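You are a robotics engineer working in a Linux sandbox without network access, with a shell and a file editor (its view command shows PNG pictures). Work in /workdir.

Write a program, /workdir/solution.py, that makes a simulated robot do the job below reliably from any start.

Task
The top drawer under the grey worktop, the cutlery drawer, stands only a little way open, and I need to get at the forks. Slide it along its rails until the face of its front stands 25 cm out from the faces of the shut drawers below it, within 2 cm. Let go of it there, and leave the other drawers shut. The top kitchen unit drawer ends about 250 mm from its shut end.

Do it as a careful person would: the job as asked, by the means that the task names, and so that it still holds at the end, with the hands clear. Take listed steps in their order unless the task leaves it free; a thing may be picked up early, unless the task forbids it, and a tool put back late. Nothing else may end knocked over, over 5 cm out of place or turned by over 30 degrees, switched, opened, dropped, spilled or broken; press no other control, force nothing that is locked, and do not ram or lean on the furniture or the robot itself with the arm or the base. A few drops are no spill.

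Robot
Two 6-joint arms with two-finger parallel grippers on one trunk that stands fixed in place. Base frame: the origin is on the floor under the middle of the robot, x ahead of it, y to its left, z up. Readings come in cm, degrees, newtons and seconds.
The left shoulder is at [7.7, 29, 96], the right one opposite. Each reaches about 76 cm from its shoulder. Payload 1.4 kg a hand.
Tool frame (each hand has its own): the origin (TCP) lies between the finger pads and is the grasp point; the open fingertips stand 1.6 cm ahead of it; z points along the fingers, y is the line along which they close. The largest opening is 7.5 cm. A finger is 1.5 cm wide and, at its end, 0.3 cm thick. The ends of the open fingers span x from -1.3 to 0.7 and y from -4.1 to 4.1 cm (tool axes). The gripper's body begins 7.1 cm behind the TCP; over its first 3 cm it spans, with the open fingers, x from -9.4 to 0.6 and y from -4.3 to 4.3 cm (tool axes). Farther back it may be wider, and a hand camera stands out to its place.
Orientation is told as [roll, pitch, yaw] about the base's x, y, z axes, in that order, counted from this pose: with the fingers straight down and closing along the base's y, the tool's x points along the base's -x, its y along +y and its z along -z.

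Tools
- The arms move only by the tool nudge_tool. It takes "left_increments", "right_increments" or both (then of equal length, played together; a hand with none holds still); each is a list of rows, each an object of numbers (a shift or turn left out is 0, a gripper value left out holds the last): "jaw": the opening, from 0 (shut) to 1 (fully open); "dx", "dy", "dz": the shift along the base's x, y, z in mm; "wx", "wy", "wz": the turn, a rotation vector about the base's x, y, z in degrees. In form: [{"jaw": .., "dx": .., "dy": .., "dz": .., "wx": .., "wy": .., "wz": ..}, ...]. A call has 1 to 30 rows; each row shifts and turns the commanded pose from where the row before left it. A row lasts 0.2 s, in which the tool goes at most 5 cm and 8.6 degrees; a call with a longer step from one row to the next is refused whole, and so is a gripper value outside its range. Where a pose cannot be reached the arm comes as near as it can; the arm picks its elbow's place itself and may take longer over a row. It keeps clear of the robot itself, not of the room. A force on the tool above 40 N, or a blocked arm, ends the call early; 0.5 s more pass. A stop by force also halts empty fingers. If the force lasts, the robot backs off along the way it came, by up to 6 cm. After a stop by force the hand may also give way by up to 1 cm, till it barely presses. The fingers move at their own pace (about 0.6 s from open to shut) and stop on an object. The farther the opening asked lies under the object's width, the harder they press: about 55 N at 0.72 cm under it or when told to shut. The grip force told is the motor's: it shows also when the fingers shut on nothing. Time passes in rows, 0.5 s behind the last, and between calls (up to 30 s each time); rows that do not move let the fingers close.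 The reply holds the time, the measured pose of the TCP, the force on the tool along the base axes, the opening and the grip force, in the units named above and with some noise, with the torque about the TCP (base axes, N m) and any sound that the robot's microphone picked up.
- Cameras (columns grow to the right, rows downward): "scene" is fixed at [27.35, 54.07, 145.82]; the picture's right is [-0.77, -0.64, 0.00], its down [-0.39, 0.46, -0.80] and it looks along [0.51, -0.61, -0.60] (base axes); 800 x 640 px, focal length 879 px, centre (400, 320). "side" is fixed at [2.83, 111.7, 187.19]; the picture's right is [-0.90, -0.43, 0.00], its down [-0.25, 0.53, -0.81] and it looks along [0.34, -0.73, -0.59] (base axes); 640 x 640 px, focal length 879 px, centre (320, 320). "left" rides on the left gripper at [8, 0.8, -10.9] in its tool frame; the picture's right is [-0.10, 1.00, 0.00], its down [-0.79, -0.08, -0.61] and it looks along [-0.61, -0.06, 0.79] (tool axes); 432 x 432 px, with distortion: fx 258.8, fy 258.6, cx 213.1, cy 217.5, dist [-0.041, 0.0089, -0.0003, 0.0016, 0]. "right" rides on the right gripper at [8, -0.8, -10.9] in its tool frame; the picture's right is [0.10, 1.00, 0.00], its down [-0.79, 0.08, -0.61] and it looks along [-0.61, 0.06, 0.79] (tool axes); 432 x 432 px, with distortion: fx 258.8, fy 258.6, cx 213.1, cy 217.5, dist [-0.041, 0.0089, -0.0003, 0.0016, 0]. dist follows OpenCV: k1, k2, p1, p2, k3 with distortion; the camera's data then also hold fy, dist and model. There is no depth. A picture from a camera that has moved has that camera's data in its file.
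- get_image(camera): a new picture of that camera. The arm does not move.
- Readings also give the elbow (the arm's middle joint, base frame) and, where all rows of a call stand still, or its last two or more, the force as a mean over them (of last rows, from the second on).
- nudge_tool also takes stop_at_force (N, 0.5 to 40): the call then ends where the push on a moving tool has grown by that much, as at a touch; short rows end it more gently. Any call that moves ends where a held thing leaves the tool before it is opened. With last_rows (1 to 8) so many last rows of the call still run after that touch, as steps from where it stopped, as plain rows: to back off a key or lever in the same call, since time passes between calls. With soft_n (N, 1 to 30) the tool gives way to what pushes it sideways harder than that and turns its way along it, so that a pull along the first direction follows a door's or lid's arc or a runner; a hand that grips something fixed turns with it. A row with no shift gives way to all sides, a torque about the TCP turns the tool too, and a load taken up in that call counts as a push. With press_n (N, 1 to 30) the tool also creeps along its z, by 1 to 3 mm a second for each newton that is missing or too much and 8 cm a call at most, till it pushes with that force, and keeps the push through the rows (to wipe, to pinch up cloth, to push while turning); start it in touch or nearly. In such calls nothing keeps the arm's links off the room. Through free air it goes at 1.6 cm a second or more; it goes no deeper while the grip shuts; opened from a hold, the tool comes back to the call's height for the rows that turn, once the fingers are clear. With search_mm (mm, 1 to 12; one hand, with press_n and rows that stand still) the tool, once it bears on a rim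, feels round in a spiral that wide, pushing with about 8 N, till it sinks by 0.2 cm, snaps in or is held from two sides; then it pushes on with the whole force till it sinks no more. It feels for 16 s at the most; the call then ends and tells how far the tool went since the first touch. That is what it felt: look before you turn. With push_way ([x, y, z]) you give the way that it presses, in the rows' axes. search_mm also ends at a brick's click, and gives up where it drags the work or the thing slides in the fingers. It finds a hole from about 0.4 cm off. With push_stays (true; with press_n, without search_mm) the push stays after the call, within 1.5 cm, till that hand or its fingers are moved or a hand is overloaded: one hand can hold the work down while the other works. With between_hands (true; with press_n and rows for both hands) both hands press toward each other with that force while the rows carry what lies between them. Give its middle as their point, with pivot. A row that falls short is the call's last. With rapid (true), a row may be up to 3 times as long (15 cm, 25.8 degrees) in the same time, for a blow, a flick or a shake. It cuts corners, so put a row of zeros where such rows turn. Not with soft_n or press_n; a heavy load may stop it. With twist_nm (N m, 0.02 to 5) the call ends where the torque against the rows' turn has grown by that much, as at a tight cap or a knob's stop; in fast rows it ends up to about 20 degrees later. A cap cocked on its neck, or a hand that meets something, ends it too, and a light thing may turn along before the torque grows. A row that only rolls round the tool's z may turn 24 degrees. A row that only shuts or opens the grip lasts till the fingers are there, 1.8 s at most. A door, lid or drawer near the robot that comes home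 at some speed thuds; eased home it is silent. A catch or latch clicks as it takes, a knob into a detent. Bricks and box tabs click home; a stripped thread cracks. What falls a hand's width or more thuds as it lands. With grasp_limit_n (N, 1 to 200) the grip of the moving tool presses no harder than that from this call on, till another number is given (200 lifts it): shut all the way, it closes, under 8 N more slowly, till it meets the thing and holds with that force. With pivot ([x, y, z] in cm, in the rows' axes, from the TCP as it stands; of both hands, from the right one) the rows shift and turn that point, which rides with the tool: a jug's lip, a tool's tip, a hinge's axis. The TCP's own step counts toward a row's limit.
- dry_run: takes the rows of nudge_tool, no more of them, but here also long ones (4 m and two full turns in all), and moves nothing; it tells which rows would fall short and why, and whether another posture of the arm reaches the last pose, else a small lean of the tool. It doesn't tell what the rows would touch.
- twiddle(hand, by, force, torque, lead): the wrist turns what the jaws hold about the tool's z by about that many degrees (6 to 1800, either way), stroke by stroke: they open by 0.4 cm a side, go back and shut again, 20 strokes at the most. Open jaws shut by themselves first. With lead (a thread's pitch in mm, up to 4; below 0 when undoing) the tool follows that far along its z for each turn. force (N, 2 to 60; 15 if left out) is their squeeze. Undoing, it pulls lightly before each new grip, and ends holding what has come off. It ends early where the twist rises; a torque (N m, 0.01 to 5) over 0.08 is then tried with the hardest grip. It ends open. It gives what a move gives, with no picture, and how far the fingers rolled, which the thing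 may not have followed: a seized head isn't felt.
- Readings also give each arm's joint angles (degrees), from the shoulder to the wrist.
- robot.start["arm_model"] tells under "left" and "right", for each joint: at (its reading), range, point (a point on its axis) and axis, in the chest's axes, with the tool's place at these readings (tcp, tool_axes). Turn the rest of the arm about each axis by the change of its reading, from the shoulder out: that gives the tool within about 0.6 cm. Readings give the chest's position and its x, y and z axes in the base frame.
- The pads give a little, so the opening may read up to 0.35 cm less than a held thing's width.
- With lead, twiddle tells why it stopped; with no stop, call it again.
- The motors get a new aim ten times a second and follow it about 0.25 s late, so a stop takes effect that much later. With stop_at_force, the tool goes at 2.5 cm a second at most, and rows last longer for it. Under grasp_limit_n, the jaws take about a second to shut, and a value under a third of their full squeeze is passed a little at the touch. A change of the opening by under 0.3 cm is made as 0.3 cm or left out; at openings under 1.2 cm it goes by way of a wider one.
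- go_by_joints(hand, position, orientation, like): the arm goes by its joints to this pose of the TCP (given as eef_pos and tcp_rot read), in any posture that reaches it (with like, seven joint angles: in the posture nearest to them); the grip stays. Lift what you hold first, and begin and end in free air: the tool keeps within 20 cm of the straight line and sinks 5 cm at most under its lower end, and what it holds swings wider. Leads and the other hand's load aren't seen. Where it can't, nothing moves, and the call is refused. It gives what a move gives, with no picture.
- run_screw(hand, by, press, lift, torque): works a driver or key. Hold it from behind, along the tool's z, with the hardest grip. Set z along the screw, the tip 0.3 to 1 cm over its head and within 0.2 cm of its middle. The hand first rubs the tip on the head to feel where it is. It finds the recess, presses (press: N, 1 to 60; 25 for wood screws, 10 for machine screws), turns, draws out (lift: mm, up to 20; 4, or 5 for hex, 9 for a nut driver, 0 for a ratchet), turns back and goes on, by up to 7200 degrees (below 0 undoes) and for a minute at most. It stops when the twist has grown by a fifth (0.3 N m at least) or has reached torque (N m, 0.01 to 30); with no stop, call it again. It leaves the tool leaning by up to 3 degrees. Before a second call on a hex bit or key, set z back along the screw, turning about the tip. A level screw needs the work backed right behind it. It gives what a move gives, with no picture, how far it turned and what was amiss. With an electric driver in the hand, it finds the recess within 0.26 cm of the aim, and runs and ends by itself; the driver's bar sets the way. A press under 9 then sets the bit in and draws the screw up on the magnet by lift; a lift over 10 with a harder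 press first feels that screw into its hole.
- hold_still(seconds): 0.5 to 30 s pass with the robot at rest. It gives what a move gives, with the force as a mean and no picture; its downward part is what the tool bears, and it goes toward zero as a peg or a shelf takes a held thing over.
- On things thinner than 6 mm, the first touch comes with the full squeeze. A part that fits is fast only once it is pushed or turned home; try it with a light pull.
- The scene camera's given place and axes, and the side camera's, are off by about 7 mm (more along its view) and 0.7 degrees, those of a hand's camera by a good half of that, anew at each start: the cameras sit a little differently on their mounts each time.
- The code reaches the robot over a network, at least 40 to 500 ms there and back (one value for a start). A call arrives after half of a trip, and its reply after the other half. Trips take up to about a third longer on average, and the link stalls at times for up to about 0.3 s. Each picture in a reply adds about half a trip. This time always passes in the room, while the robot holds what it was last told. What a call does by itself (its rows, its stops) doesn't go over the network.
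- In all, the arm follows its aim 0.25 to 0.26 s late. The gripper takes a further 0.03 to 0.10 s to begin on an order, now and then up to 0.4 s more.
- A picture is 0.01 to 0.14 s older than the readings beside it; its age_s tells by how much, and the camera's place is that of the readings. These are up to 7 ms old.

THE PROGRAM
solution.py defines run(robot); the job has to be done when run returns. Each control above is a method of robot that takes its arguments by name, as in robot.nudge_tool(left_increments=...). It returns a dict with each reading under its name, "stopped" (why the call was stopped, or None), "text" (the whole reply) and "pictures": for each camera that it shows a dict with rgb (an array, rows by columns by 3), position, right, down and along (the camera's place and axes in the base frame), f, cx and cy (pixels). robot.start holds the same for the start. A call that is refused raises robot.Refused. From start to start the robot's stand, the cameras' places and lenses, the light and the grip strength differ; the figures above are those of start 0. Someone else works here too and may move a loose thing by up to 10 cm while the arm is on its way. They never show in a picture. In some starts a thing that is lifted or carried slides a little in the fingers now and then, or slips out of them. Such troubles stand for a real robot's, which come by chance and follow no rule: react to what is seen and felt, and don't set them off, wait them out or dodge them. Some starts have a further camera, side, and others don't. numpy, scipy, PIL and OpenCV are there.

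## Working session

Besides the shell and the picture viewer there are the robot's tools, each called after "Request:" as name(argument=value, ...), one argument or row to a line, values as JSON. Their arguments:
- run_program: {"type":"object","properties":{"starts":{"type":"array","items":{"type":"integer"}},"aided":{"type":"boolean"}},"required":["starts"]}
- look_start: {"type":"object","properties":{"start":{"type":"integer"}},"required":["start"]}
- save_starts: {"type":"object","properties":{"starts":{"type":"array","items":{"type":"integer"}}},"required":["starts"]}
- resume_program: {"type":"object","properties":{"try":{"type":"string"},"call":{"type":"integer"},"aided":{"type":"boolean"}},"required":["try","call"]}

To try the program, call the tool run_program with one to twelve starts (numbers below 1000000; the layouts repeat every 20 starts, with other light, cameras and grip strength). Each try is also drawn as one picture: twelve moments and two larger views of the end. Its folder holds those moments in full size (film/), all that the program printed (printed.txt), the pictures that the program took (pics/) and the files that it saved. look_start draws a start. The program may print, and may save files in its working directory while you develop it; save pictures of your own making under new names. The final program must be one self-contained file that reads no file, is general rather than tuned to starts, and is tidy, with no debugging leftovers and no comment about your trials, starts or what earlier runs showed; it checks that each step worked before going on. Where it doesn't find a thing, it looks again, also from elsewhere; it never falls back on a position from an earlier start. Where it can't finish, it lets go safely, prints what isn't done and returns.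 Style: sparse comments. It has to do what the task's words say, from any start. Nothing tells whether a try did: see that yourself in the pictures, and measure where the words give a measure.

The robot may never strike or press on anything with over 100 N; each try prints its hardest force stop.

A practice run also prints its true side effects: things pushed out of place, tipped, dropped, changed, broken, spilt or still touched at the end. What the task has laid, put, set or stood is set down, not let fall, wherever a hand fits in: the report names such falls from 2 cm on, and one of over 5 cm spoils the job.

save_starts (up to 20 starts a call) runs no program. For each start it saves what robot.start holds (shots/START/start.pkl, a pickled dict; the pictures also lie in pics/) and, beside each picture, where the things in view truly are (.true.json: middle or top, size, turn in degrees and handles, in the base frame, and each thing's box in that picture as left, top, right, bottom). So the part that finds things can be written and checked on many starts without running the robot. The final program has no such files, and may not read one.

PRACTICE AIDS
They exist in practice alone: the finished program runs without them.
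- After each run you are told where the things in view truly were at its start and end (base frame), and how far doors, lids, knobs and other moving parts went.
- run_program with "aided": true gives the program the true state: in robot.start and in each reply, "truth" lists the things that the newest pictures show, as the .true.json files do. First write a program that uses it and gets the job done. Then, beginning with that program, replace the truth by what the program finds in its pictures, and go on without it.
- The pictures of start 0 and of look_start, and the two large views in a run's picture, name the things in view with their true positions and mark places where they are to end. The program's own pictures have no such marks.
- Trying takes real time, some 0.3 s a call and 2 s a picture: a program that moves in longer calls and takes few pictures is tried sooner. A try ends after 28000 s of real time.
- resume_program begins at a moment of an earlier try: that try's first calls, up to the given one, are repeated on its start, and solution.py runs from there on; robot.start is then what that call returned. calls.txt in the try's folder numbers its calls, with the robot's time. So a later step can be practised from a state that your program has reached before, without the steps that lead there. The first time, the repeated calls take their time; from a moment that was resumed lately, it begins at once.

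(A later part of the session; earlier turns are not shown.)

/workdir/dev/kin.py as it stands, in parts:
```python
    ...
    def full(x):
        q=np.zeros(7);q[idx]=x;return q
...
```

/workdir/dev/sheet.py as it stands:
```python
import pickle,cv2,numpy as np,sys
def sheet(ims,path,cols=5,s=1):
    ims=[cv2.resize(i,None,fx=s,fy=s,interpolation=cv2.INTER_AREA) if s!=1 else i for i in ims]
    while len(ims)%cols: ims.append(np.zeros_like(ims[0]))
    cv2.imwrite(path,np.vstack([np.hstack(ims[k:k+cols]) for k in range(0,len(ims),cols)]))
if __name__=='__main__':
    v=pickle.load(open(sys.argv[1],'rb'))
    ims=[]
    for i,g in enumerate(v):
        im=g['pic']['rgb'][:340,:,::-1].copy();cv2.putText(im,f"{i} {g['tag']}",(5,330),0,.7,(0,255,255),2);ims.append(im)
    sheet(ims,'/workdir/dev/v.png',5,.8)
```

Request:
run_program(
  starts=[0,1,2,3,4,5,6,7,8,9],
  aided=true,
)

```text
start 0: the program ran to its end; ended at 32 s after 31 calls; force stops 0; side effects: none; picture: runs/004_start0/film.png
truly, at the start (base frame, cm): top kitchen unit drawer middle [90.9, -18.6, 77.8], slid to 12.0 (shut 0.0, open 47.5)
truly, at the end (base frame, cm): top kitchen unit drawer middle [82.1, -9.8, 77.8], slid to 24.46 (shut 0.0, open 47.5); fork middle [77.1, -8.7, 77.0], turned -45.0 degrees; fork middle [74.3, -11.5, 77.0], turned -44.0 degrees; fork middle [71.4, -14.4, 77.0], turned -43.0 degrees; fork middle [68.5, -17.3, 77.0], turned -42.0 degrees
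truly, parts that move: top kitchen unit drawer slides from 0 (shut) to 475 (open) mm: 120 at the start, 120 to 244.6 on the way, 244.6 at the end; second kitchen unit drawer slides from 0 (shut) to 475 (open) mm: 0 at the start, 0 to 0 on the way, 0 at the end
go [60.56 19.45 91.34] err [-0.24 -0.05 -1.44] [-0.95  1.46 -0.4 ] F [2.1, 1.3, -3.3] w 7.5 None [] 10.6
12.01
24.46
24.46

start 1: the program ran to its end; ended at 36 s after 31 calls; force stops 0; side effects: none; picture: runs/004_start1/film.png
truly, at the start (base frame, cm): top kitchen unit drawer middle [83.8, -18.6, 77.8], slid to 12.0 (shut 0.0, open 47.5)
truly, at the end (base frame, cm): top kitchen unit drawer middle [75.1, -9.9, 77.8], slid to 24.39 (shut 0.0, open 47.5); spoon middle [56.7, -22.2, 76.8], turned -45.0 degrees; fork middle [61.5, -17.4, 77.0], turned -42.0 degrees; fork middle [64.4, -14.5, 77.0], turned -43.0 degrees; fork middle [67.3, -11.6, 77.0], turned -44.0 degrees; fork middle [70.1, -8.8, 77.0], turned -45.0 degrees
truly, parts that move: top kitchen unit drawer slides from 0 (shut) to 475 (open) mm: 120 at the start, 120 to 243.9 on the way, 243.9 at the end; second kitchen unit drawer slides from 0 (shut) to 475 (open) mm: 0 at the start, 0 to 0 on the way, 0 at the end
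go [66.5 -1.3 79.6] err [-0.21  0.34 -1.33] [-0.1   2.9   1.16] F [-5.9, 3.6, 1.9] w 1.19 None [] 21.3
12.0
go [57.31  7.89 79.6 ] err [ 0.14  0.07 -1.46] [-1.03  2.67  1.67] F [4.8, -2.3, -0.3] w 1.19 None [] 24.9
24.38
go [57.31  7.89 79.6 ] err [-0.2   0.07 -1.56] [0.41 1.7  0.69] F [1.5, -1.0, -3.2] w 7.49 None [] 26.4
24.39

start 2: the program ran to its end; ended at 40 s after 31 calls; force stops 0; side effects: none; picture: runs/004_start2/film.png
truly, at the start (base frame, cm): top kitchen unit drawer middle [87.4, -22.1, 77.8], slid to 12.0 (shut 0.0, open 47.5)
truly, at the end (base frame, cm): top kitchen unit drawer middle [78.5, -13.2, 77.8], slid to 24.58 (shut 0.0, open 47.5); spoon middle [60.1, -25.5, 76.8], turned -45.0 degrees; fork middle [64.9, -20.8, 77.0], turned -42.0 degrees; fork middle [73.5, -12.1, 77.0], turned -45.0 degrees; fork middle [70.7, -15.0, 77.0], turned -44.0 degrees; fork middle [67.8, -17.9, 77.0], turned -43.0 degrees
truly, parts that move: top kitchen unit drawer slides from 0 (shut) to 475 (open) mm: 120 at the start, 120 to 245.8 on the way, 245.8 at the end; second kitchen unit drawer slides from 0 (shut) to 475 (open) mm: 0 at the start, 0 to 0 on the way, 0 at the end
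go [57.06 15.95 91.34] err [-0.15  0.25 -1.5 ] [-0.29  1.78  0.02] F [-5.6, 1.1, -2.3] w 7.5 None [] 13.4
12.0
24.58
24.58

start 3: the program ran to its end; ended at 44 s after 31 calls; force stops 0; side effects: none; picture: runs/004_start3/film.png
truly, at the start (base frame, cm): top kitchen unit drawer middle [90.9, -18.6, 77.8], slid to 12.0 (shut 0.0, open 47.5)
truly, at the end (base frame, cm): top kitchen unit drawer middle [82.0, -9.7, 77.8], slid to 24.57 (shut 0.0, open 47.5); spoon middle [63.7, -22.0, 76.8], turned -45.0 degrees; fork middle [77.1, -8.6, 77.0], turned -45.0 degrees; fork middle [74.2, -11.5, 77.0], turned -44.0 degrees; fork middle [71.3, -14.4, 77.0], turned -43.0 degrees; fork middle [68.4, -17.3, 77.0], turned -42.0 degrees
truly, parts that move: top kitchen unit drawer slides from 0 (shut) to 475 (open) mm: 120 at the start, 120 to 245.7 on the way, 245.7 at the end; second kitchen unit drawer slides from 0 (shut) to 475 (open) mm: 0 at the start, 0 to 0 on the way, 0 at the end
go [60.56 19.45 91.34] err [-0.18  0.11 -1.69] [-0.82  2.19  0.  ] F [-7.6, -0.2, -2.4] w 7.51 None [] 15.0
go [66.46 11.5  84.73] err [-0.03  0.26  1.28] [-0.   -0.57 -0.2 ] F [-5.1, 1.4, 2.6] w 7.51 None [] 19.3
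12.0
24.57
24.57

start 4: the program ran to its end; ended at 36 s after 31 calls; force stops 0; side effects: none; picture: runs/004_start4/film.png
truly, at the start (base frame, cm): top kitchen unit drawer middle [83.8, -18.6, 77.8], slid to 12.0 (shut 0.0, open 47.5)
truly, at the end (base frame, cm): top kitchen unit drawer middle [75.0, -9.8, 77.8], slid to 24.47 (shut 0.0, open 47.5); fork middle [70.1, -8.7, 77.0], turned -45.0 degrees; fork middle [67.2, -11.5, 77.0], turned -44.0 degrees; fork middle [64.3, -14.4, 77.0], turned -43.0 degrees; fork middle [61.4, -17.3, 77.0], turned -42.0 degrees; spoon middle [56.7, -22.1, 76.8], turned -45.0 degrees
truly, parts that move: top kitchen unit drawer slides from 0 (shut) to 475 (open) mm: 120 at the start, 120 to 244.7 on the way, 244.7 at the end; second kitchen unit drawer slides from 0 (shut) to 475 (open) mm: 0 at the start, 0 to 0 on the way, 0 at the end
go [66.5 -1.3 79.6] err [ 0.37 -0.3   1.38] [-0.79 -2.61 -0.53] F [-4.3, 2.0, 2.8] w 1.12 None [] 21.3
12.02
go [57.31  7.89 79.6 ] err [ 0.9  -0.31  1.21] [-0.85 -3.39 -0.05] F [5.5, -2.7, 0.5] w 1.12 None [] 24.9
24.47
go [57.31  7.89 79.6 ] err [ 0.91 -0.35  1.26] [-0.71 -3.53 -0.05] F [-0.6, 0.0, 1.1] w 7.49 None [] 26.9
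go [51.5  19.36 84.05] err [-1.06  0.16 -2.35] [-0.21  0.35  0.3 ] F [1.1, -1.2, -2.3] w 7.49 None [] 28.9
24.47

start 5: the program ran to its end; ended at 42 s after 31 calls; force stops 0; side effects: none; picture: runs/004_start5/film.png
truly, at the start (base frame, cm): top kitchen unit drawer middle [87.4, -22.2, 77.8], slid to 12.0 (shut 0.0, open 47.5)
truly, at the end (base frame, cm): top kitchen unit drawer middle [78.4, -13.2, 77.8], slid to 24.68 (shut 0.0, open 47.5); spoon middle [60.0, -25.5, 76.8], turned -45.0 degrees; fork middle [73.5, -12.1, 77.0], turned -45.0 degrees; fork middle [70.6, -15.0, 77.0], turned -44.0 degrees; fork middle [67.7, -17.8, 77.0], turned -43.0 degrees; fork middle [64.8, -20.7, 77.0], turned -42.0 degrees
truly, parts that move: top kitchen unit drawer slides from 0 (shut) to 475 (open) mm: 120 at the start, 120 to 246.8 on the way, 246.8 at the end; second kitchen unit drawer slides from 0 (shut) to 475 (open) mm: 0 at the start, 0 to 0 on the way, 0 at the end
go [57.06 15.85 91.34] err [-0.33 -0.02 -1.46] [-0.36  1.41  0.22] F [3.2, -0.3, -2.3] w 7.51 None [] 13.9
12.0
24.68
go [55.1  15.76 84.05] err [-0.8  -0.02 -1.72] [0.07 0.78 0.2 ] F [1.9, -0.9, -3.2] w 7.48 None [] 33.3
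24.68

start 6: the program ran to its end; ended at 32 s after 31 calls; force stops 0; side effects: none; picture: runs/004_start6/film.png
truly, at the start (base frame, cm): top kitchen unit drawer middle [90.9, -18.6, 77.8], slid to 12.0 (shut 0.0, open 47.5)
truly, at the end (base frame, cm): top kitchen unit drawer middle [82.0, -9.7, 77.8], slid to 24.66 (shut 0.0, open 47.5); fork middle [77.0, -8.6, 77.0], turned -45.0 degrees; fork middle [74.1, -11.4, 77.0], turned -44.0 degrees; fork middle [71.3, -14.3, 77.0], turned -43.0 degrees; spoon middle [63.6, -22.0, 76.8], turned -45.0 degrees; fork middle [68.4, -17.2, 77.0], turned -42.0 degrees
truly, parts that move: top kitchen unit drawer slides from 0 (shut) to 475 (open) mm: 120 at the start, 120 to 246.6 on the way, 246.6 at the end; second kitchen unit drawer slides from 0 (shut) to 475 (open) mm: 0 at the start, 0 to 0 on the way, 0 at the end
go [60.56 19.45 91.34] err [-0.05 -0.09 -1.39] [-0.6   1.38 -0.12] F [0.1, 0.4, -3.4] w 7.51 None [] 10.9
12.02
24.59
go [58.6  19.36 84.05] err [-0.84  0.31 -2.16] [0.14 0.42 0.3 ] F [3.7, -0.7, -3.7] w 7.48 None [] 26.4
24.66

start 7: the program ran to its end; ended at 43 s after 31 calls; force stops 0; side effects: none; picture: runs/004_start7/film.png
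truly, at the start (base frame, cm): top kitchen unit drawer middle [83.8, -18.6, 77.8], slid to 12.0 (shut 0.0, open 47.5)
truly, at the end (base frame, cm): top kitchen unit drawer middle [75.0, -9.8, 77.8], slid to 24.5 (shut 0.0, open 47.5); spoon middle [56.6, -22.1, 76.8], turned -45.0 degrees; fork middle [61.4, -17.3, 77.0], turned -42.0 degrees; fork middle [64.3, -14.4, 77.0], turned -43.0 degrees; fork middle [67.2, -11.5, 77.0], turned -44.0 degrees; fork middle [70.1, -8.6, 77.0], turned -45.0 degrees
truly, parts that move: top kitchen unit drawer slides from 0 (shut) to 475 (open) mm: 120 at the start, 120 to 245 on the way, 245 at the end; second kitchen unit drawer slides from 0 (shut) to 475 (open) mm: 0 at the start, 0 to 0 on the way, 0 at the end
12.0
24.5
24.5

start 8: the program ran to its end; ended at 37 s after 31 calls; force stops 0; side effects: none; picture: runs/004_start8/film.png
truly, at the start (base frame, cm): top kitchen unit drawer middle [87.4, -22.2, 77.8], slid to 12.0 (shut 0.0, open 47.5)
truly, at the end (base frame, cm): top kitchen unit drawer middle [78.4, -13.2, 77.8], slid to 24.68 (shut 0.0, open 47.5); spoon middle [60.0, -25.5, 76.8], turned -45.0 degrees; fork middle [73.5, -12.1, 77.0], turned -45.0 degrees; fork middle [70.6, -15.0, 77.0], turned -44.0 degrees; fork middle [67.7, -17.8, 77.0], turned -43.0 degrees; fork middle [64.8, -20.7, 77.0], turned -42.0 degrees
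truly, parts that move: top kitchen unit drawer slides from 0 (shut) to 475 (open) mm: 120 at the start, 120 to 246.8 on the way, 246.8 at the end; second kitchen unit drawer slides from 0 (shut) to 475 (open) mm: 0 at the start, 0 to 0 on the way, 0 at the end
go [57.06 15.85 91.34] err [-0.06  0.06 -1.5 ] [-0.25  2.02 -0.11] F [-1.8, -0.3, -2.6] w 7.5 None [] 12.4
go [62.96  7.9  84.73] err [0.21 0.29 1.33] [ 0.14 -0.28 -0.5 ] F [-6.8, 2.8, 3.7] w 7.5 None [] 16.2
12.0
24.68
go [55.1  15.76 84.05] err [-0.86 -0.07 -1.7 ] [0.21 1.06 0.2 ] F [2.0, -1.2, -3.1] w 7.5 None [] 30.1
24.68

start 9: the program ran to its end; ended at 36 s after 31 calls; force stops 0; side effects: none; picture: runs/004_start9/film.png
truly, at the start (base frame, cm): top kitchen unit drawer middle [90.9, -18.6, 77.8], slid to 12.0 (shut 0.0, open 47.5)
truly, at the end (base frame, cm): top kitchen unit drawer middle [82.1, -9.8, 77.8], slid to 24.44 (shut 0.0, open 47.5); spoon middle [63.8, -22.1, 76.8], turned -45.0 degrees; fork middle [77.2, -8.7, 77.0], turned -45.0 degrees; fork middle [74.3, -11.6, 77.0], turned -44.0 degrees; fork middle [71.4, -14.4, 77.0], turned -43.0 degrees; fork middle [68.5, -17.3, 77.0], turned -42.0 degrees
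truly, parts that move: top kitchen unit drawer slides from 0 (shut) to 475 (open) mm: 120 at the start, 120 to 244.4 on the way, 244.4 at the end; second kitchen unit drawer slides from 0 (shut) to 475 (open) mm: 0 at the start, 0 to 0 on the way, 0 at the end
go [60.56 19.45 91.34] err [-0.24  0.33 -1.51] [-0.22  1.55  0.12] F [11.2, 0.7, -0.6] w 7.51 None [] 11.9
12.0
24.44
go [58.6  19.36 84.05] err [-0.67 -0.12 -1.44] [-0.07  0.64  0.1 ] F [4.0, -2.3, -4.6] w 7.48 None [] 29.5
24.44
```

```bash
cd /workdir; cat > dev/t2.py <<'EOF'
from sheet import *
ims=[]
for s,ks in ((0,(0,3)),(2,(1,4)),(3,(2,13)),(7,(5,14)),(9,(6,12)),(5,(0,11))):
    v=pickle.load(open(f'../runs/004_start{s}/views.pkl','rb'))
    for k in ks:
        im=v[k]['pic']['rgb'][:280,:,::-1].copy();cv2.putText(im,f"{s}:{k} {v[k]['tag']}",(5,270),0,.7,(0,255,255),2);ims.append(im)
sheet(ims,'v.png',4,1)
EOF
cd dev; python3 t2.py
```

```text
(no output)
```

View /workdir/dev/v.png

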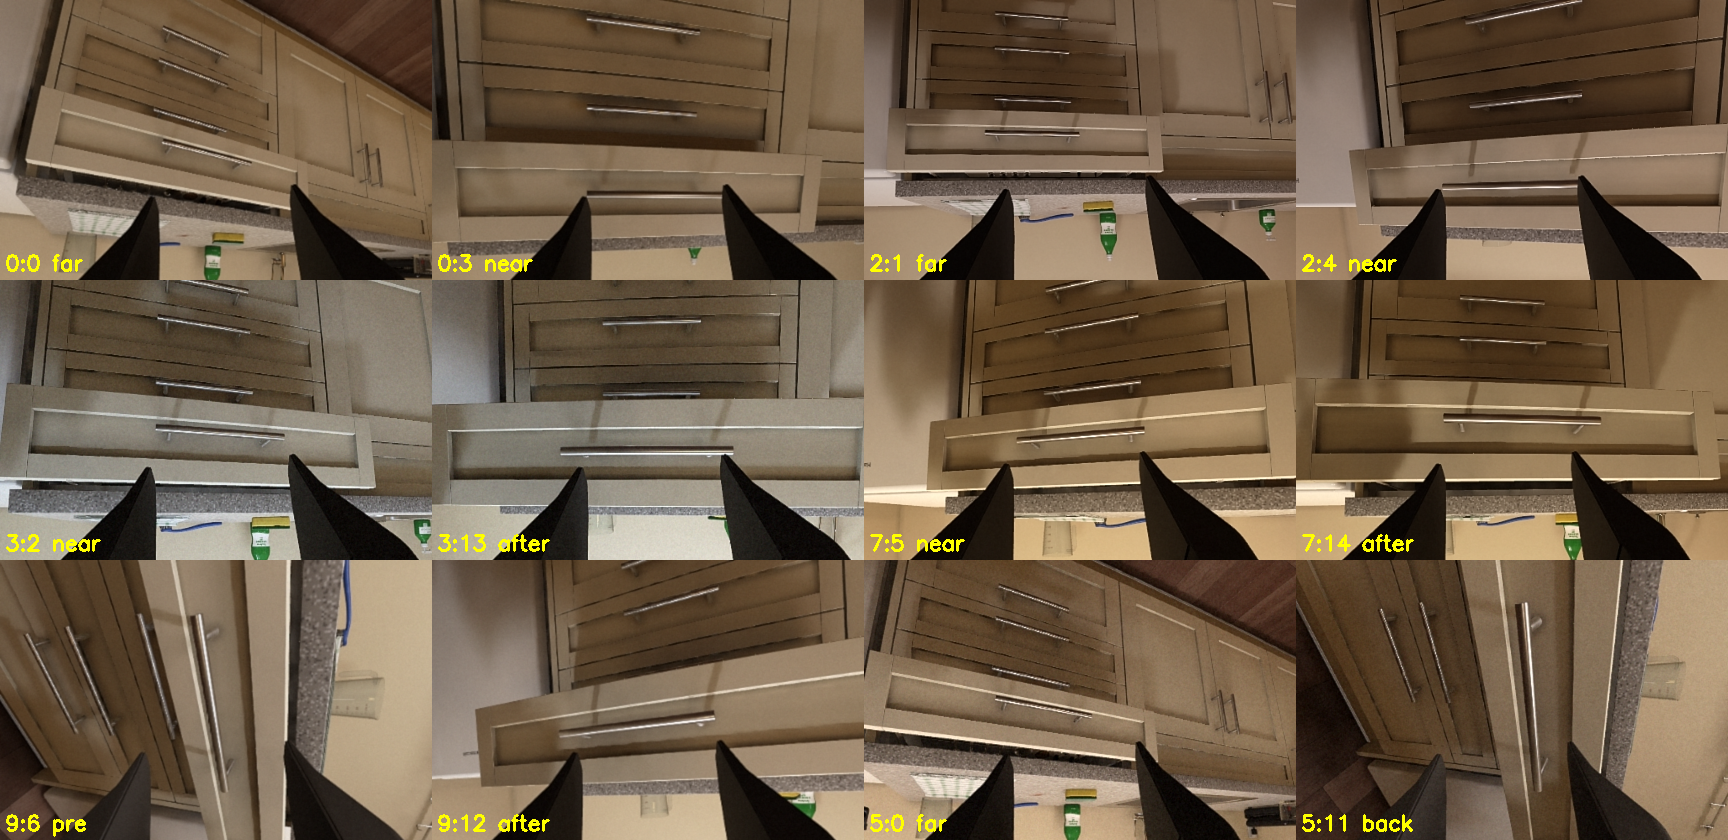

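```bash
cd /workdir; cat > dev/t2.py <<'EOF'
from sheet import *
ims=[]
for s,k in ((0,0),(2,1),(3,2),(3,13),(7,14),(9,6)):
    v=pickle.load(open(f'../runs/004_start{s}/views.pkl','rb'))
    rgb=v[k]['pic']['rgb'][:250]
    f=cv2.GaussianBlur(rgb.astype(np.float32),(0,0),.7)
    ims.append(rgb[...,::-1].copy())
    bg=cv2.medianBlur(rgb,21).astype(np.float32)+5
    l=np.log(f+5)
    ch=l[...,2]-(l[...,0]+l[...,1])/2
    K=cv2.getStructuringElement(cv2.MORPH_ELLIPSE,(11,11))
    chb=np.log(bg[...,2])-(np.log(bg[...,0])+np.log(bg[...,1]))/2
    g=lambda x,k:cv2.cvtColor(np.clip(x*k,0,255).astype(np.uint8),cv2.COLOR_GRAY2BGR)
    ims.append(g(cv2.morphologyEx(l[...,2],cv2.MORPH_TOPHAT,K),300))
    ims.append(g(ch-chb+.1,600))
    ch2=l[...,2]+l[...,0]-2*l[...,1];chb2=np.log(bg[...,2])+np.log(bg[...,0])-2*np.log(bg[...,1])
    ims.append(g(ch2-chb2+.1,700))
sheet(ims,'v.png',4,1)
EOF
cd dev; python3 t2.py
```

```text
(no output)
```

View /workdir/dev/v.png

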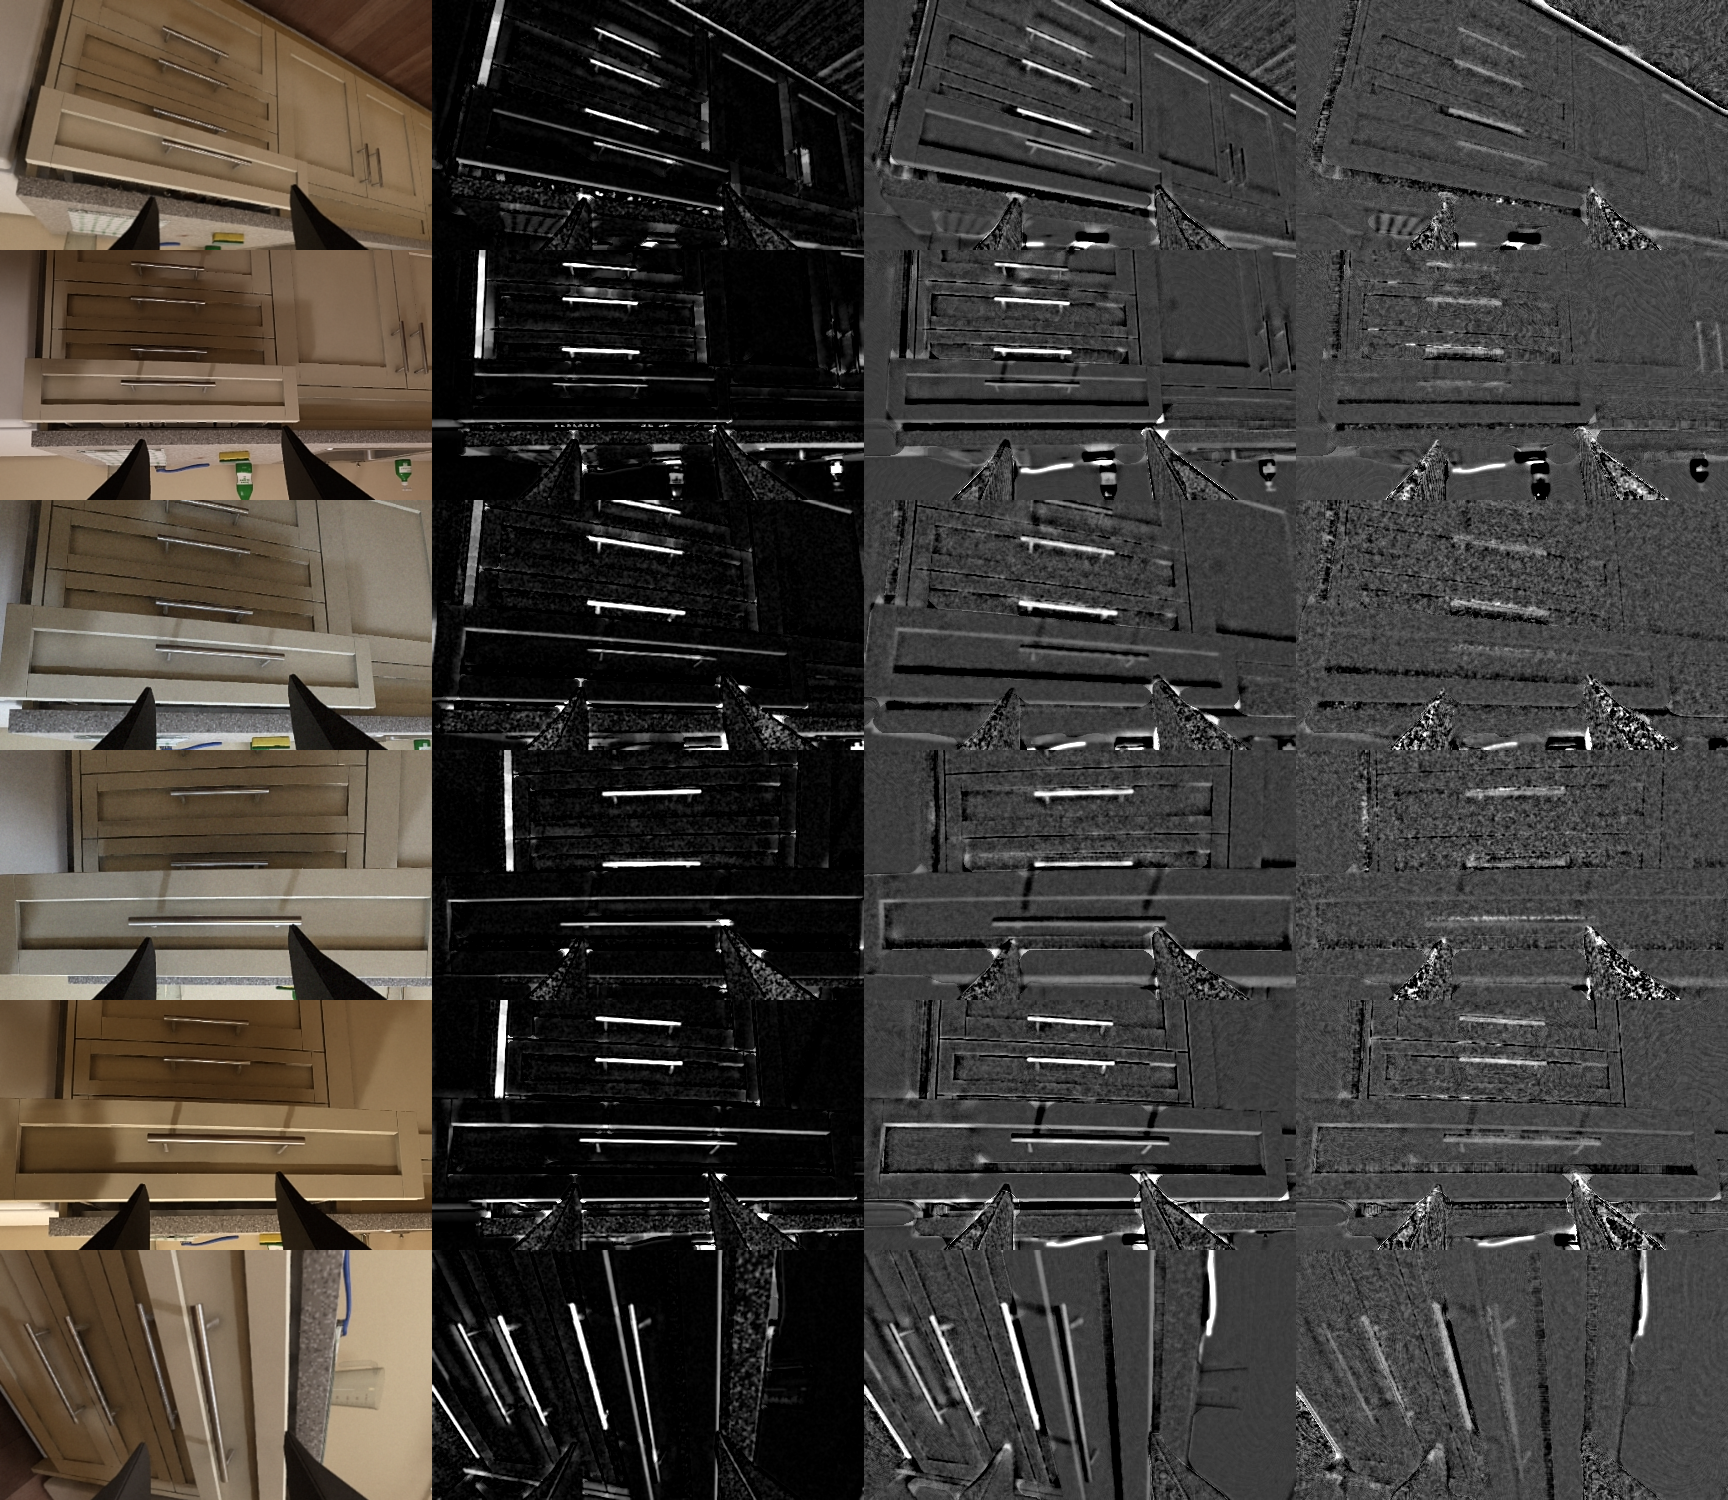

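```bash
cd /workdir; cat > dev/mask.py <<'EOF'
import pickle,cv2,numpy as np,glob
acc=[]
for f in sorted(glob.glob('../runs/004_start*/views.pkl')):
    v=pickle.load(open(f,'rb'))
    ims=np.array([g['pic']['rgb'].max(2) for g in v if g['tag'] in('far','near','after')])
    acc.append(np.percentile(ims,70,axis=0)<60)
    p=v[0]['pic'];print({k:p[k] for k in('f','cx','cy')},end=' ')
    m=acc[-1];m[:150]=0
    ys,xs=np.nonzero(m[:, :216]);i=ys.argmin();a=(xs[i],ys[i])
    ys,xs=np.nonzero(m[:,216:]);i=ys.argmin();print([int(x) for x in a],int(xs[i])+216,ys[i])
im=(np.mean(acc,0)*255).astype(np.uint8)
im=cv2.cvtColor(im,cv2.COLOR_GRAY2BGR)
poly=np.array([(0,432),(0,330),(30,290),(100,232),(138,178),(166,178),(170,315),(278,312),(276,166),(306,166),(345,222),(432,285),(432,432)])
cv2.polylines(im,[poly],True,(0,0,255),1)
cv2.imwrite('v.png',im)
EOF
cd dev; python3 mask.py
```

```text
{'f': 258.8, 'cx': 213.1, 'cy': 217.5} [150, 197] 292 185
{'f': 258.8, 'cx': 213.1, 'cy': 217.5} [144, 193] 285 181
{'f': 258.8, 'cx': 213.1, 'cy': 217.5} [140, 189] 284 176
{'f': 258.8, 'cx': 213.1, 'cy': 217.5} [146, 187] 292 174
{'f': 258.8, 'cx': 213.1, 'cy': 217.5} [138, 194] 283 182
{'f': 258.8, 'cx': 213.1, 'cy': 217.5} [140, 194] 273 182
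{'f': 258.8, 'cx': 213.1, 'cy': 217.5} [142, 188] 289 176
{'f': 258.8, 'cx': 213.1, 'cy': 217.5} [140, 184] 277 172
{'f': 258.8, 'cx': 213.1, 'cy': 217.5} [150, 193] 288 181
{'f': 258.8, 'cx': 213.1, 'cy': 217.5} [142, 192] 287 181
```

View /workdir/dev/v.png

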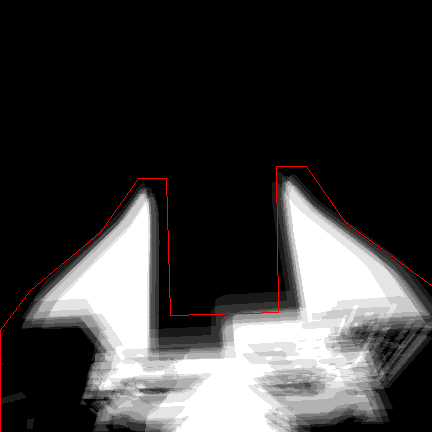

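```bash
cd /workdir; cat > dev/vis.py <<'EOF'
import cv2
import numpy as np
from scipy import ndimage
from scipy.optimize import least_squares
from scipy.spatial.transform import Rotation

UP = np.array([0.0, 0.0, 1.0])
GRIPPER_OUTLINE = np.array([(0, 432), (0, 315), (92, 228), (128, 174), (166, 174), (172, 305), (268, 305),
                            (264, 162), (306, 162), (348, 218), (432, 275), (432, 432)])


def unit(v):
    return np.asarray(v, float) / np.linalg.norm(v)


def heading(yaw):
    return np.array([np.cos(yaw), np.sin(yaw), 0.0])


class Sight:
    """One picture, unrolled about the level lines of the fronts: rows are elevations, columns run along the fronts."""

    def __init__(self, picture, facing, on_hand=True):
        self.on_hand = on_hand
        self.rgb = picture["rgb"]
        self.position = np.array(picture["position"], float)
        self.axes = Rotation.from_matrix([picture["right"], picture["down"], picture["along"]]).as_matrix()
        self.f = picture["f"]
        self.K = np.array([[self.f, 0, picture["cx"]], [0, picture.get("fy", self.f), picture["cy"]], [0, 0, 1]])
        self.dist = np.array(picture.get("dist", np.zeros(5)), float)
        self.free = np.full(self.rgb.shape[:2], 255, np.uint8)
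        if on_hand:
            cv2.fillPoly(self.free, [GRIPPER_OUTLINE], 0)
        self.find_directions(facing)
        self.bars = self.find_bars()

    def rays(self, pixels):
        flat = cv2.undistortPoints(np.asarray(pixels, float).reshape(-1, 1, 2), self.K, self.dist)[:, 0]
        rays = np.c_[flat, np.ones(len(flat))] @ self.axes
        return rays / np.linalg.norm(rays, axis=1, keepdims=True)

    def find_directions(self, facing):
        """Takes the fronts' level direction and the vertical from the straight edges in the picture."""
        grey = cv2.cvtColor(self.rgb, cv2.COLOR_RGB2GRAY)
        grey = np.uint8(255 * np.sqrt(grey / max(grey.max(), 1)))
        lines = cv2.createLineSegmentDetector().detect(grey)[0].reshape(-1, 2, 2)
        middle = lines.mean(1).astype(int)
        length = np.linalg.norm(lines[:, 0] - lines[:, 1], axis=1)
        keep = (length > 15) & (self.free[middle[:, 1], middle[:, 0]] > 0)
        lines, length = lines[keep], length[keep]
        normals = np.cross(self.rays(lines[:, 0]), self.rays(lines[:, 1]))
        normals /= np.linalg.norm(normals, axis=1, keepdims=True)

        yaw, tilt = np.meshgrid(facing + np.radians(np.arange(40, 140, 0.5)), np.radians(np.arange(-8, 8.1, 0.5)))
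        tries = np.c_[np.cos(yaw.ravel()), np.sin(yaw.ravel()), np.tan(tilt.ravel())]
        left = unit(tries[np.argmax(np.exp(-(tries @ normals.T / 0.012) ** 2) @ length)])
        for _ in range(8):
            weight = length ** 2 / (1 + (normals @ left * length / 0.5) ** 2) ** 2 * (abs(normals @ left) < 0.04)
            best = np.linalg.eigh((normals.T * weight) @ normals)[1][:, 0]
            left = best * np.sign(best @ left)
        ahead = unit(np.cross(left, UP))
        up = np.cross(ahead, left)

        pitches = np.radians(np.arange(-8, 8.01, 0.05))
        tries = np.outer(np.cos(pitches), up) + np.outer(np.sin(pitches), ahead)
        upright = abs(normals @ left) > 0.3
        votes = np.exp(-(tries @ normals[upright].T / 0.01) ** 2) @ length[upright]
        self.pitch = pitches[np.argmax(votes)]
        self.votes = votes.max()
        self.left, self.ahead, self.up = left, ahead, up

    def unroll(self):
        f = min(self.f, 400)
        elevations = np.arange(-1.3, 0.6, 1 / f)
        slants = np.arange(-1.3, 1.3, 1 / f)
        radial = np.outer(np.cos(elevations), self.ahead) + np.outer(np.sin(elevations), self.up)
        rays = (radial[:, None] + slants[None, :, None] * self.left) @ self.axes.T
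        flat = rays[..., :2] / np.maximum(rays[..., 2:], 0.05)
        x, y = flat[..., 0], flat[..., 1]
        k1, k2, p1, p2, k3 = self.dist
        r2 = x * x + y * y
        gain = 1 + r2 * (k1 + r2 * (k2 + r2 * k3))
        cols = self.K[0, 0] * (x * gain + 2 * p1 * x * y + p2 * (r2 + 2 * x * x)) + self.K[0, 2]
        rows = self.K[1, 1] * (y * gain + 2 * p2 * x * y + p1 * (r2 + 2 * y * y)) + self.K[1, 2]
        maps = cols.astype(np.float32), rows.astype(np.float32)
        image = cv2.remap(self.rgb.astype(np.float32), *maps, cv2.INTER_LINEAR, borderMode=cv2.BORDER_REPLICATE)
        seen = (cv2.remap(self.free, *maps, cv2.INTER_NEAREST) > 0) & (r2 < 2)
        return image, seen, elevations, slants

    def find_bars(self):
        """Stretches of a row whose cross profile sets in at one end, lasts, and stops at the other.
        Each is (elevation, slant of the right end, slant of the left end, contrast)."""
        image, seen, elevations, slants = self.unroll()
        self.image = image
        half, reach = 5, 6
        blue = np.log(image[..., 2] + 15)
        detail = blue - ndimage.gaussian_filter1d(blue, 3, axis=0)
        mean = ndimage.uniform_filter1d(detail, 2 * reach - 1, axis=1)
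        step = np.roll(mean, -reach, 1) - np.roll(mean, reach, 1)
        energy = np.sqrt(ndimage.gaussian_filter1d(step ** 2, 2.5, axis=0))
        energy *= ndimage.minimum_filter(seen, (5, 9), mode="constant")
        energy[:half], energy[-half:], energy[:, :3 * reach], energy[:, -3 * reach:] = 0, 0, 0, 0
        ends = np.argwhere((energy == ndimage.maximum_filter(energy, (5, 9))) & (energy > 0.045))
        bars = []
        for row1, first in ends:
            for row2, last in ends[(abs(ends[:, 0] - row1) <= 3) & (ends[:, 1] > first + 35)]:
                row = (row1 + row2) // 2
                band = slice(row - half, row + half + 1)
                rise, fall = step[band, first], -step[band, last]
                if unit(rise) @ unit(fall) < 0.5 or not seen[row, first:last].all():
                    continue
                profile = (rise + fall) / 2
                trace = profile @ detail[band] / (profile @ profile)
                outside = max(trace[first - 2 * reach:first - 2].mean(), trace[last + 3:last + 2 * reach].mean())
                inside = ndimage.uniform_filter1d(trace, 9)[first + 5:last - 4]
                if inside.min() - outside < 0.4:
                    continue
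                slope = ndimage.gaussian_filter1d(trace, 1.2, order=1)
                weight = profile ** 2
                bars.append((weight @ elevations[band] / weight.sum(),
                             np.interp(peak(slope, first, 4), np.arange(len(slants)), slants),
                             np.interp(peak(-slope, last, 4), np.arange(len(slants)), slants),
                             np.linalg.norm(profile) * min(1, inside.min() - outside)))
        distinct = []
        for bar in sorted(bars, key=lambda bar: -bar[3]):
            if all(abs(bar[0] - other[0]) > 0.2 * (bar[2] - bar[1]) / 2.5 or min(bar[2], other[2]) < max(bar[1], other[1]) for other in distinct):
                distinct.append(bar)
        return np.array(distinct).reshape(-1, 4)


def peak(signal, near, reach):
    i = near - reach + int(np.argmax(signal[near - reach:near + reach + 1]))
    a, b, c = signal[i - 1:i + 2]
    return i + float(np.clip((a - c) / (2 * min(a - 2 * b + c, -1e-9)), -0.5, 0.5))
EOF
cat > dev/t3.py <<'EOF'
from sheet import *
from vis import *
import time
def draw(s):
    im=s.image[...,::-1].astype(np.uint8).copy();f=min(s.f,400)
    for b in s.bars:
        y=int(round((b[0]+1.3)*f));x1,x2=[int(round((t+1.3)*f)) for t in b[1:3]]
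        for x in (x1,x2): cv2.line(im,(x,y-5),(x,y+5),(0,255,0),1)
        cv2.putText(im,'%.2f'%b[3],(x2+3,y+3),0,.35,(0,255,255),1)
    return im[::1]
if __name__=='__main__':
    ims=[]
    for s,k in ((0,0),(2,1),(3,2),(3,13),(7,14),(9,6),(5,0),(8,5),(4,4),(6,12),(1,11),(1,1)):
        v=pickle.load(open(f'../runs/004_start{s}/views.pkl','rb'))
        t=time.time();S=Sight(v[k]['pic'],np.radians(-25))
        print(s,k,np.degrees([np.arctan2(S.ahead[1],S.ahead[0]),np.arcsin(S.left[2]),S.pitch]).round(1),round(S.votes),len(S.bars),round(time.time()-t,2))
        ims.append(draw(S)[50:380,110:540])
    sheet(ims,'v.png',4,1)
EOF
cd dev; python3 t3.py
```

```text
0 0 [-43.6   2.2  -0.5] 1252 11 0.09
2 1 [-43.2  -1.7   1.3] 970 8 0.08
3 2 [-45.1  -1.4   1. ] 942 8 0.07
3 13 [-45.6  -1.5   0.8] 785 9 0.07
7 14 [-42.2  -1.5   2.1] 678 14 0.07
9 6 [-44.   -2.6  -0.7] 321 6 0.06
5 0 [-41.7  -0.7  -1.8] 956 13 0.07
8 5 [-43.7  -1.6  -0.6] 1055 9 0.07
4 4 [-45.8   3.2  -1.8] 1028 10 0.08
6 12 [-44.8  -0.4  -3.2] 866 5 0.06
1 11 [-45.6  -5.2   1.5] 134 7 0.06
1 1 [-43.9  -5.8   1. ] 703 12 0.06
```

View /workdir/dev/v.png

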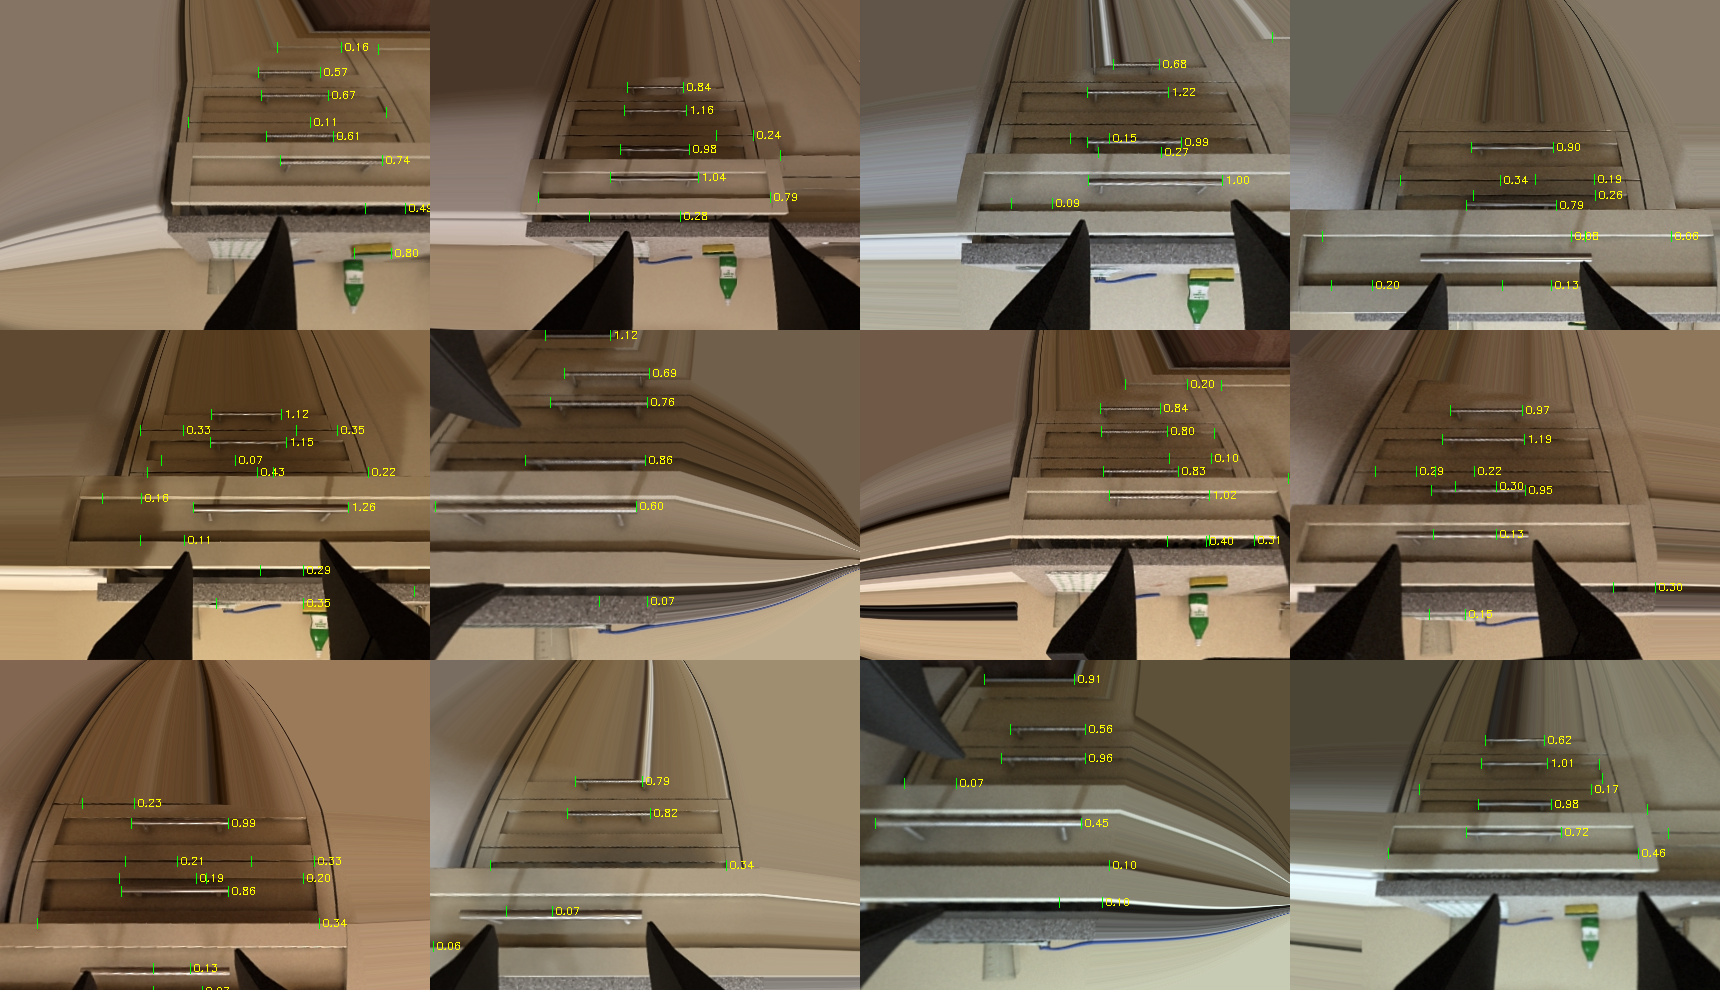

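```bash
cd /workdir; sed -i 's/energy \*= ndimage.minimum_filter(seen, (5, 9), mode="constant")/clear = ndimage.minimum_filter(seen, (5, 15), mode="constant")/; s/& (energy > 0.045))/\& (energy > 0.06) \& clear)/' dev/vis.py
cat > dev/t4.py <<'EOF'
from sheet import *
from vis import *
np.set_printoptions(precision=2,suppress=True,linewidth=170)
n=np.array([-1,1,0])/2**.5;u=np.array([1,1,0])/2**.5
def pred(c,pitch,now,L,zs):
    # c: camera in (n,u,z) relative to top handle
    P=np.array([[0,0]]+[[-now,z] for z in zs])
    dn=c[0]-P[:,0];dz=P[:,1]-c[2];rho=np.hypot(dn,dz)-.5
    return np.c_[np.arctan2(dz,dn)+pitch,(-L/2-c[1])/rho,(L/2-c[1])/rho]
D=[]
for s in range(10):
    v=pickle.load(open(f'../runs/004_start{s}/views.pkl','rb'))
    for k,g in enumerate(v):
        if k not in(0,1,2,3,4,5,6,11,12,13,14):continue
        t=g['truth'][0];H=np.array(t['handles'][0]);S=Sight(g['pic'],np.radians(-25))
        d=S.position-H;c=np.array([d@n,d@u,d[2]])
        p=pred(c,-S.pitch,t['now'],20,[-14.7,-29.4,-39])
        m=[]
        for i,q in enumerate(p):
            if not len(S.bars):continue
            e=abs(S.bars[:,:3]-q).max(1);e[S.bars[:,3]<.35]=9
            if e.min()<.075:m.append((i,S.bars[e.argmin(),:3]))
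        D.append((s,k,c,S,t['now'],m))
G=[d for d in D if len(d[5])>=3 and d[5][0][0]==0]
print(len(D),len(G))
def res(x,parts=False):
    r=[]
    for j,(s,k,c,S,now,m) in enumerate(G):
        e=x[4+4*j:8+4*j]
        p=pred(c+e[:3],e[3]-S.pitch,now,x[0],x[1:4])
        r.append(np.concatenate([(p[i]-o)/[.004,.002,.002] for i,o in m]+[e[:3]/1.5,[e[3]/.01]]))
    return r if parts else np.concatenate(r)
r=least_squares(res,np.r_[20,-14.7,-29.4,-39,np.zeros(4*len(G))],loss='soft_l1')
print(r.x[:4])
E=r.x[4:].reshape(-1,4);R=res(r.x,True)
for k in sorted({g[1] for g in G}):
    I=[j for j,g in enumerate(G) if g[1]==k]
    print(k,len(I),'mean',E[I,:3].mean(0),'sd',E[I,:3].std(0),'pitch',np.degrees([E[I,3].mean(),E[I,3].std()]),'rms',np.sqrt(np.mean(np.concatenate([R[j][:-4] for j in I]).reshape(-1,3)**2,0)))
for s in range(4):
  for j,g in enumerate(G):
    if g[0]==s: S=g[3];print(s,g[1],E[j,:3],np.degrees([np.arctan2(S.ahead[1],S.ahead[0])+np.pi/4,np.arcsin(S.left[2]),S.pitch,E[j,3]]),len(g[5]))
EOF
cd dev; python3 t4.py
```

```text
110 48
[ 19.92 -13.94 -28.52 -38.95]
0 9 mean [0.04 0.27 0.23] sd [0.44 0.36 0.3 ] pitch [0.02 0.09] rms [0.25 0.45 2.92]
1 10 mean [-0.17  0.13  0.27] sd [0.4  0.33 0.26] pitch [-0.    0.06] rms [0.25 0.46 0.52]
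2 3 mean [ 0.06 -0.04  0.54] sd [0.41 0.53 0.24] pitch [-0.12  0.07] rms [0.15 0.86 0.51]
5 1 mean [0.38 0.85 0.6 ] sd [0. 0. 0.] pitch [-0.13  0.  ] rms [0.17 0.45 0.24]
6 9 mean [0.03 0.02 0.2 ] sd [0.55 0.64 0.7 ] pitch [0.01 0.18] rms [0.37 0.5  0.69]
11 7 mean [-0.12 -0.44 -0.02] sd [0.53 0.57 0.53] pitch [-0.1   0.18] rms [0.33 0.79 0.79]
13 2 mean [0.18 0.3  0.64] sd [0.38 0.55 0.08] pitch [-0.03  0.02] rms [0.17 0.91 0.33]
14 7 mean [0.14 0.32 0.38] sd [0.49 0.49 0.29] pitch [0.03 0.05] rms [0.23 0.67 0.59]
0 0 [ 0.12  0.12 -0.12] [ 1.42  2.24 -0.5   0.13] 4
0 1 [-0.17  0.06 -0.01] [0.97 2.82 0.95 0.  ] 4
0 6 [ 0.15  1.12 -0.73] [ 1.69  1.87 -1.4  -0.12] 3
0 11 [-0.07  0.75 -0.64] [ 1.86  2.15 -0.5   0.23] 3
1 1 [-0.1   0.02  0.29] [ 1.12 -5.81  1.05 -0.02] 3
1 2 [-0.17 -0.42  0.26] [ 1.14 -4.78  2.55 -0.22] 3
1 13 [-0.2  -0.25  0.56] [ 0.19 -5.8   1.75 -0.02] 3
1 14 [-0.13 -0.2   0.41] [ 0.98 -5.24  2.3   0.01] 3
2 0 [-0.14  0.23  0.38] [ 2.16 -1.17  0.05 -0.12] 4
2 1 [-0.37  0.25  0.48] [ 1.77 -1.72  1.3   0.03] 4
2 6 [ 0.07 -0.38  0.39] [ 1.45 -1.96  0.75 -0.25] 3
2 11 [-0.22 -0.76  0.18] [ 1.83 -1.9   1.05 -0.29] 3
2 14 [-0.28  0.57  0.47] [ 1.99 -1.37  0.75  0.05] 3
3 0 [-0.57 -0.43  0.2 ] [-0.23 -1.33  1.35 -0.01] 3
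3 1 [-0.2  -0.43  0.48] [-0.1  -1.68  1.15  0.01] 4
3 2 [-0.28 -0.41  0.52] [-0.14 -1.38  1.05 -0.08] 3
3 6 [ 0.67 -0.81  0.53] [-0.34 -1.02  1.1   0.08] 3
3 11 [ 0.45 -1.13  0.04] [-0.04 -1.15  1.3   0.01] 3
3 14 [-0.31 -0.41  0.63] [-0.11 -1.43  1.05  0.05] 3
```

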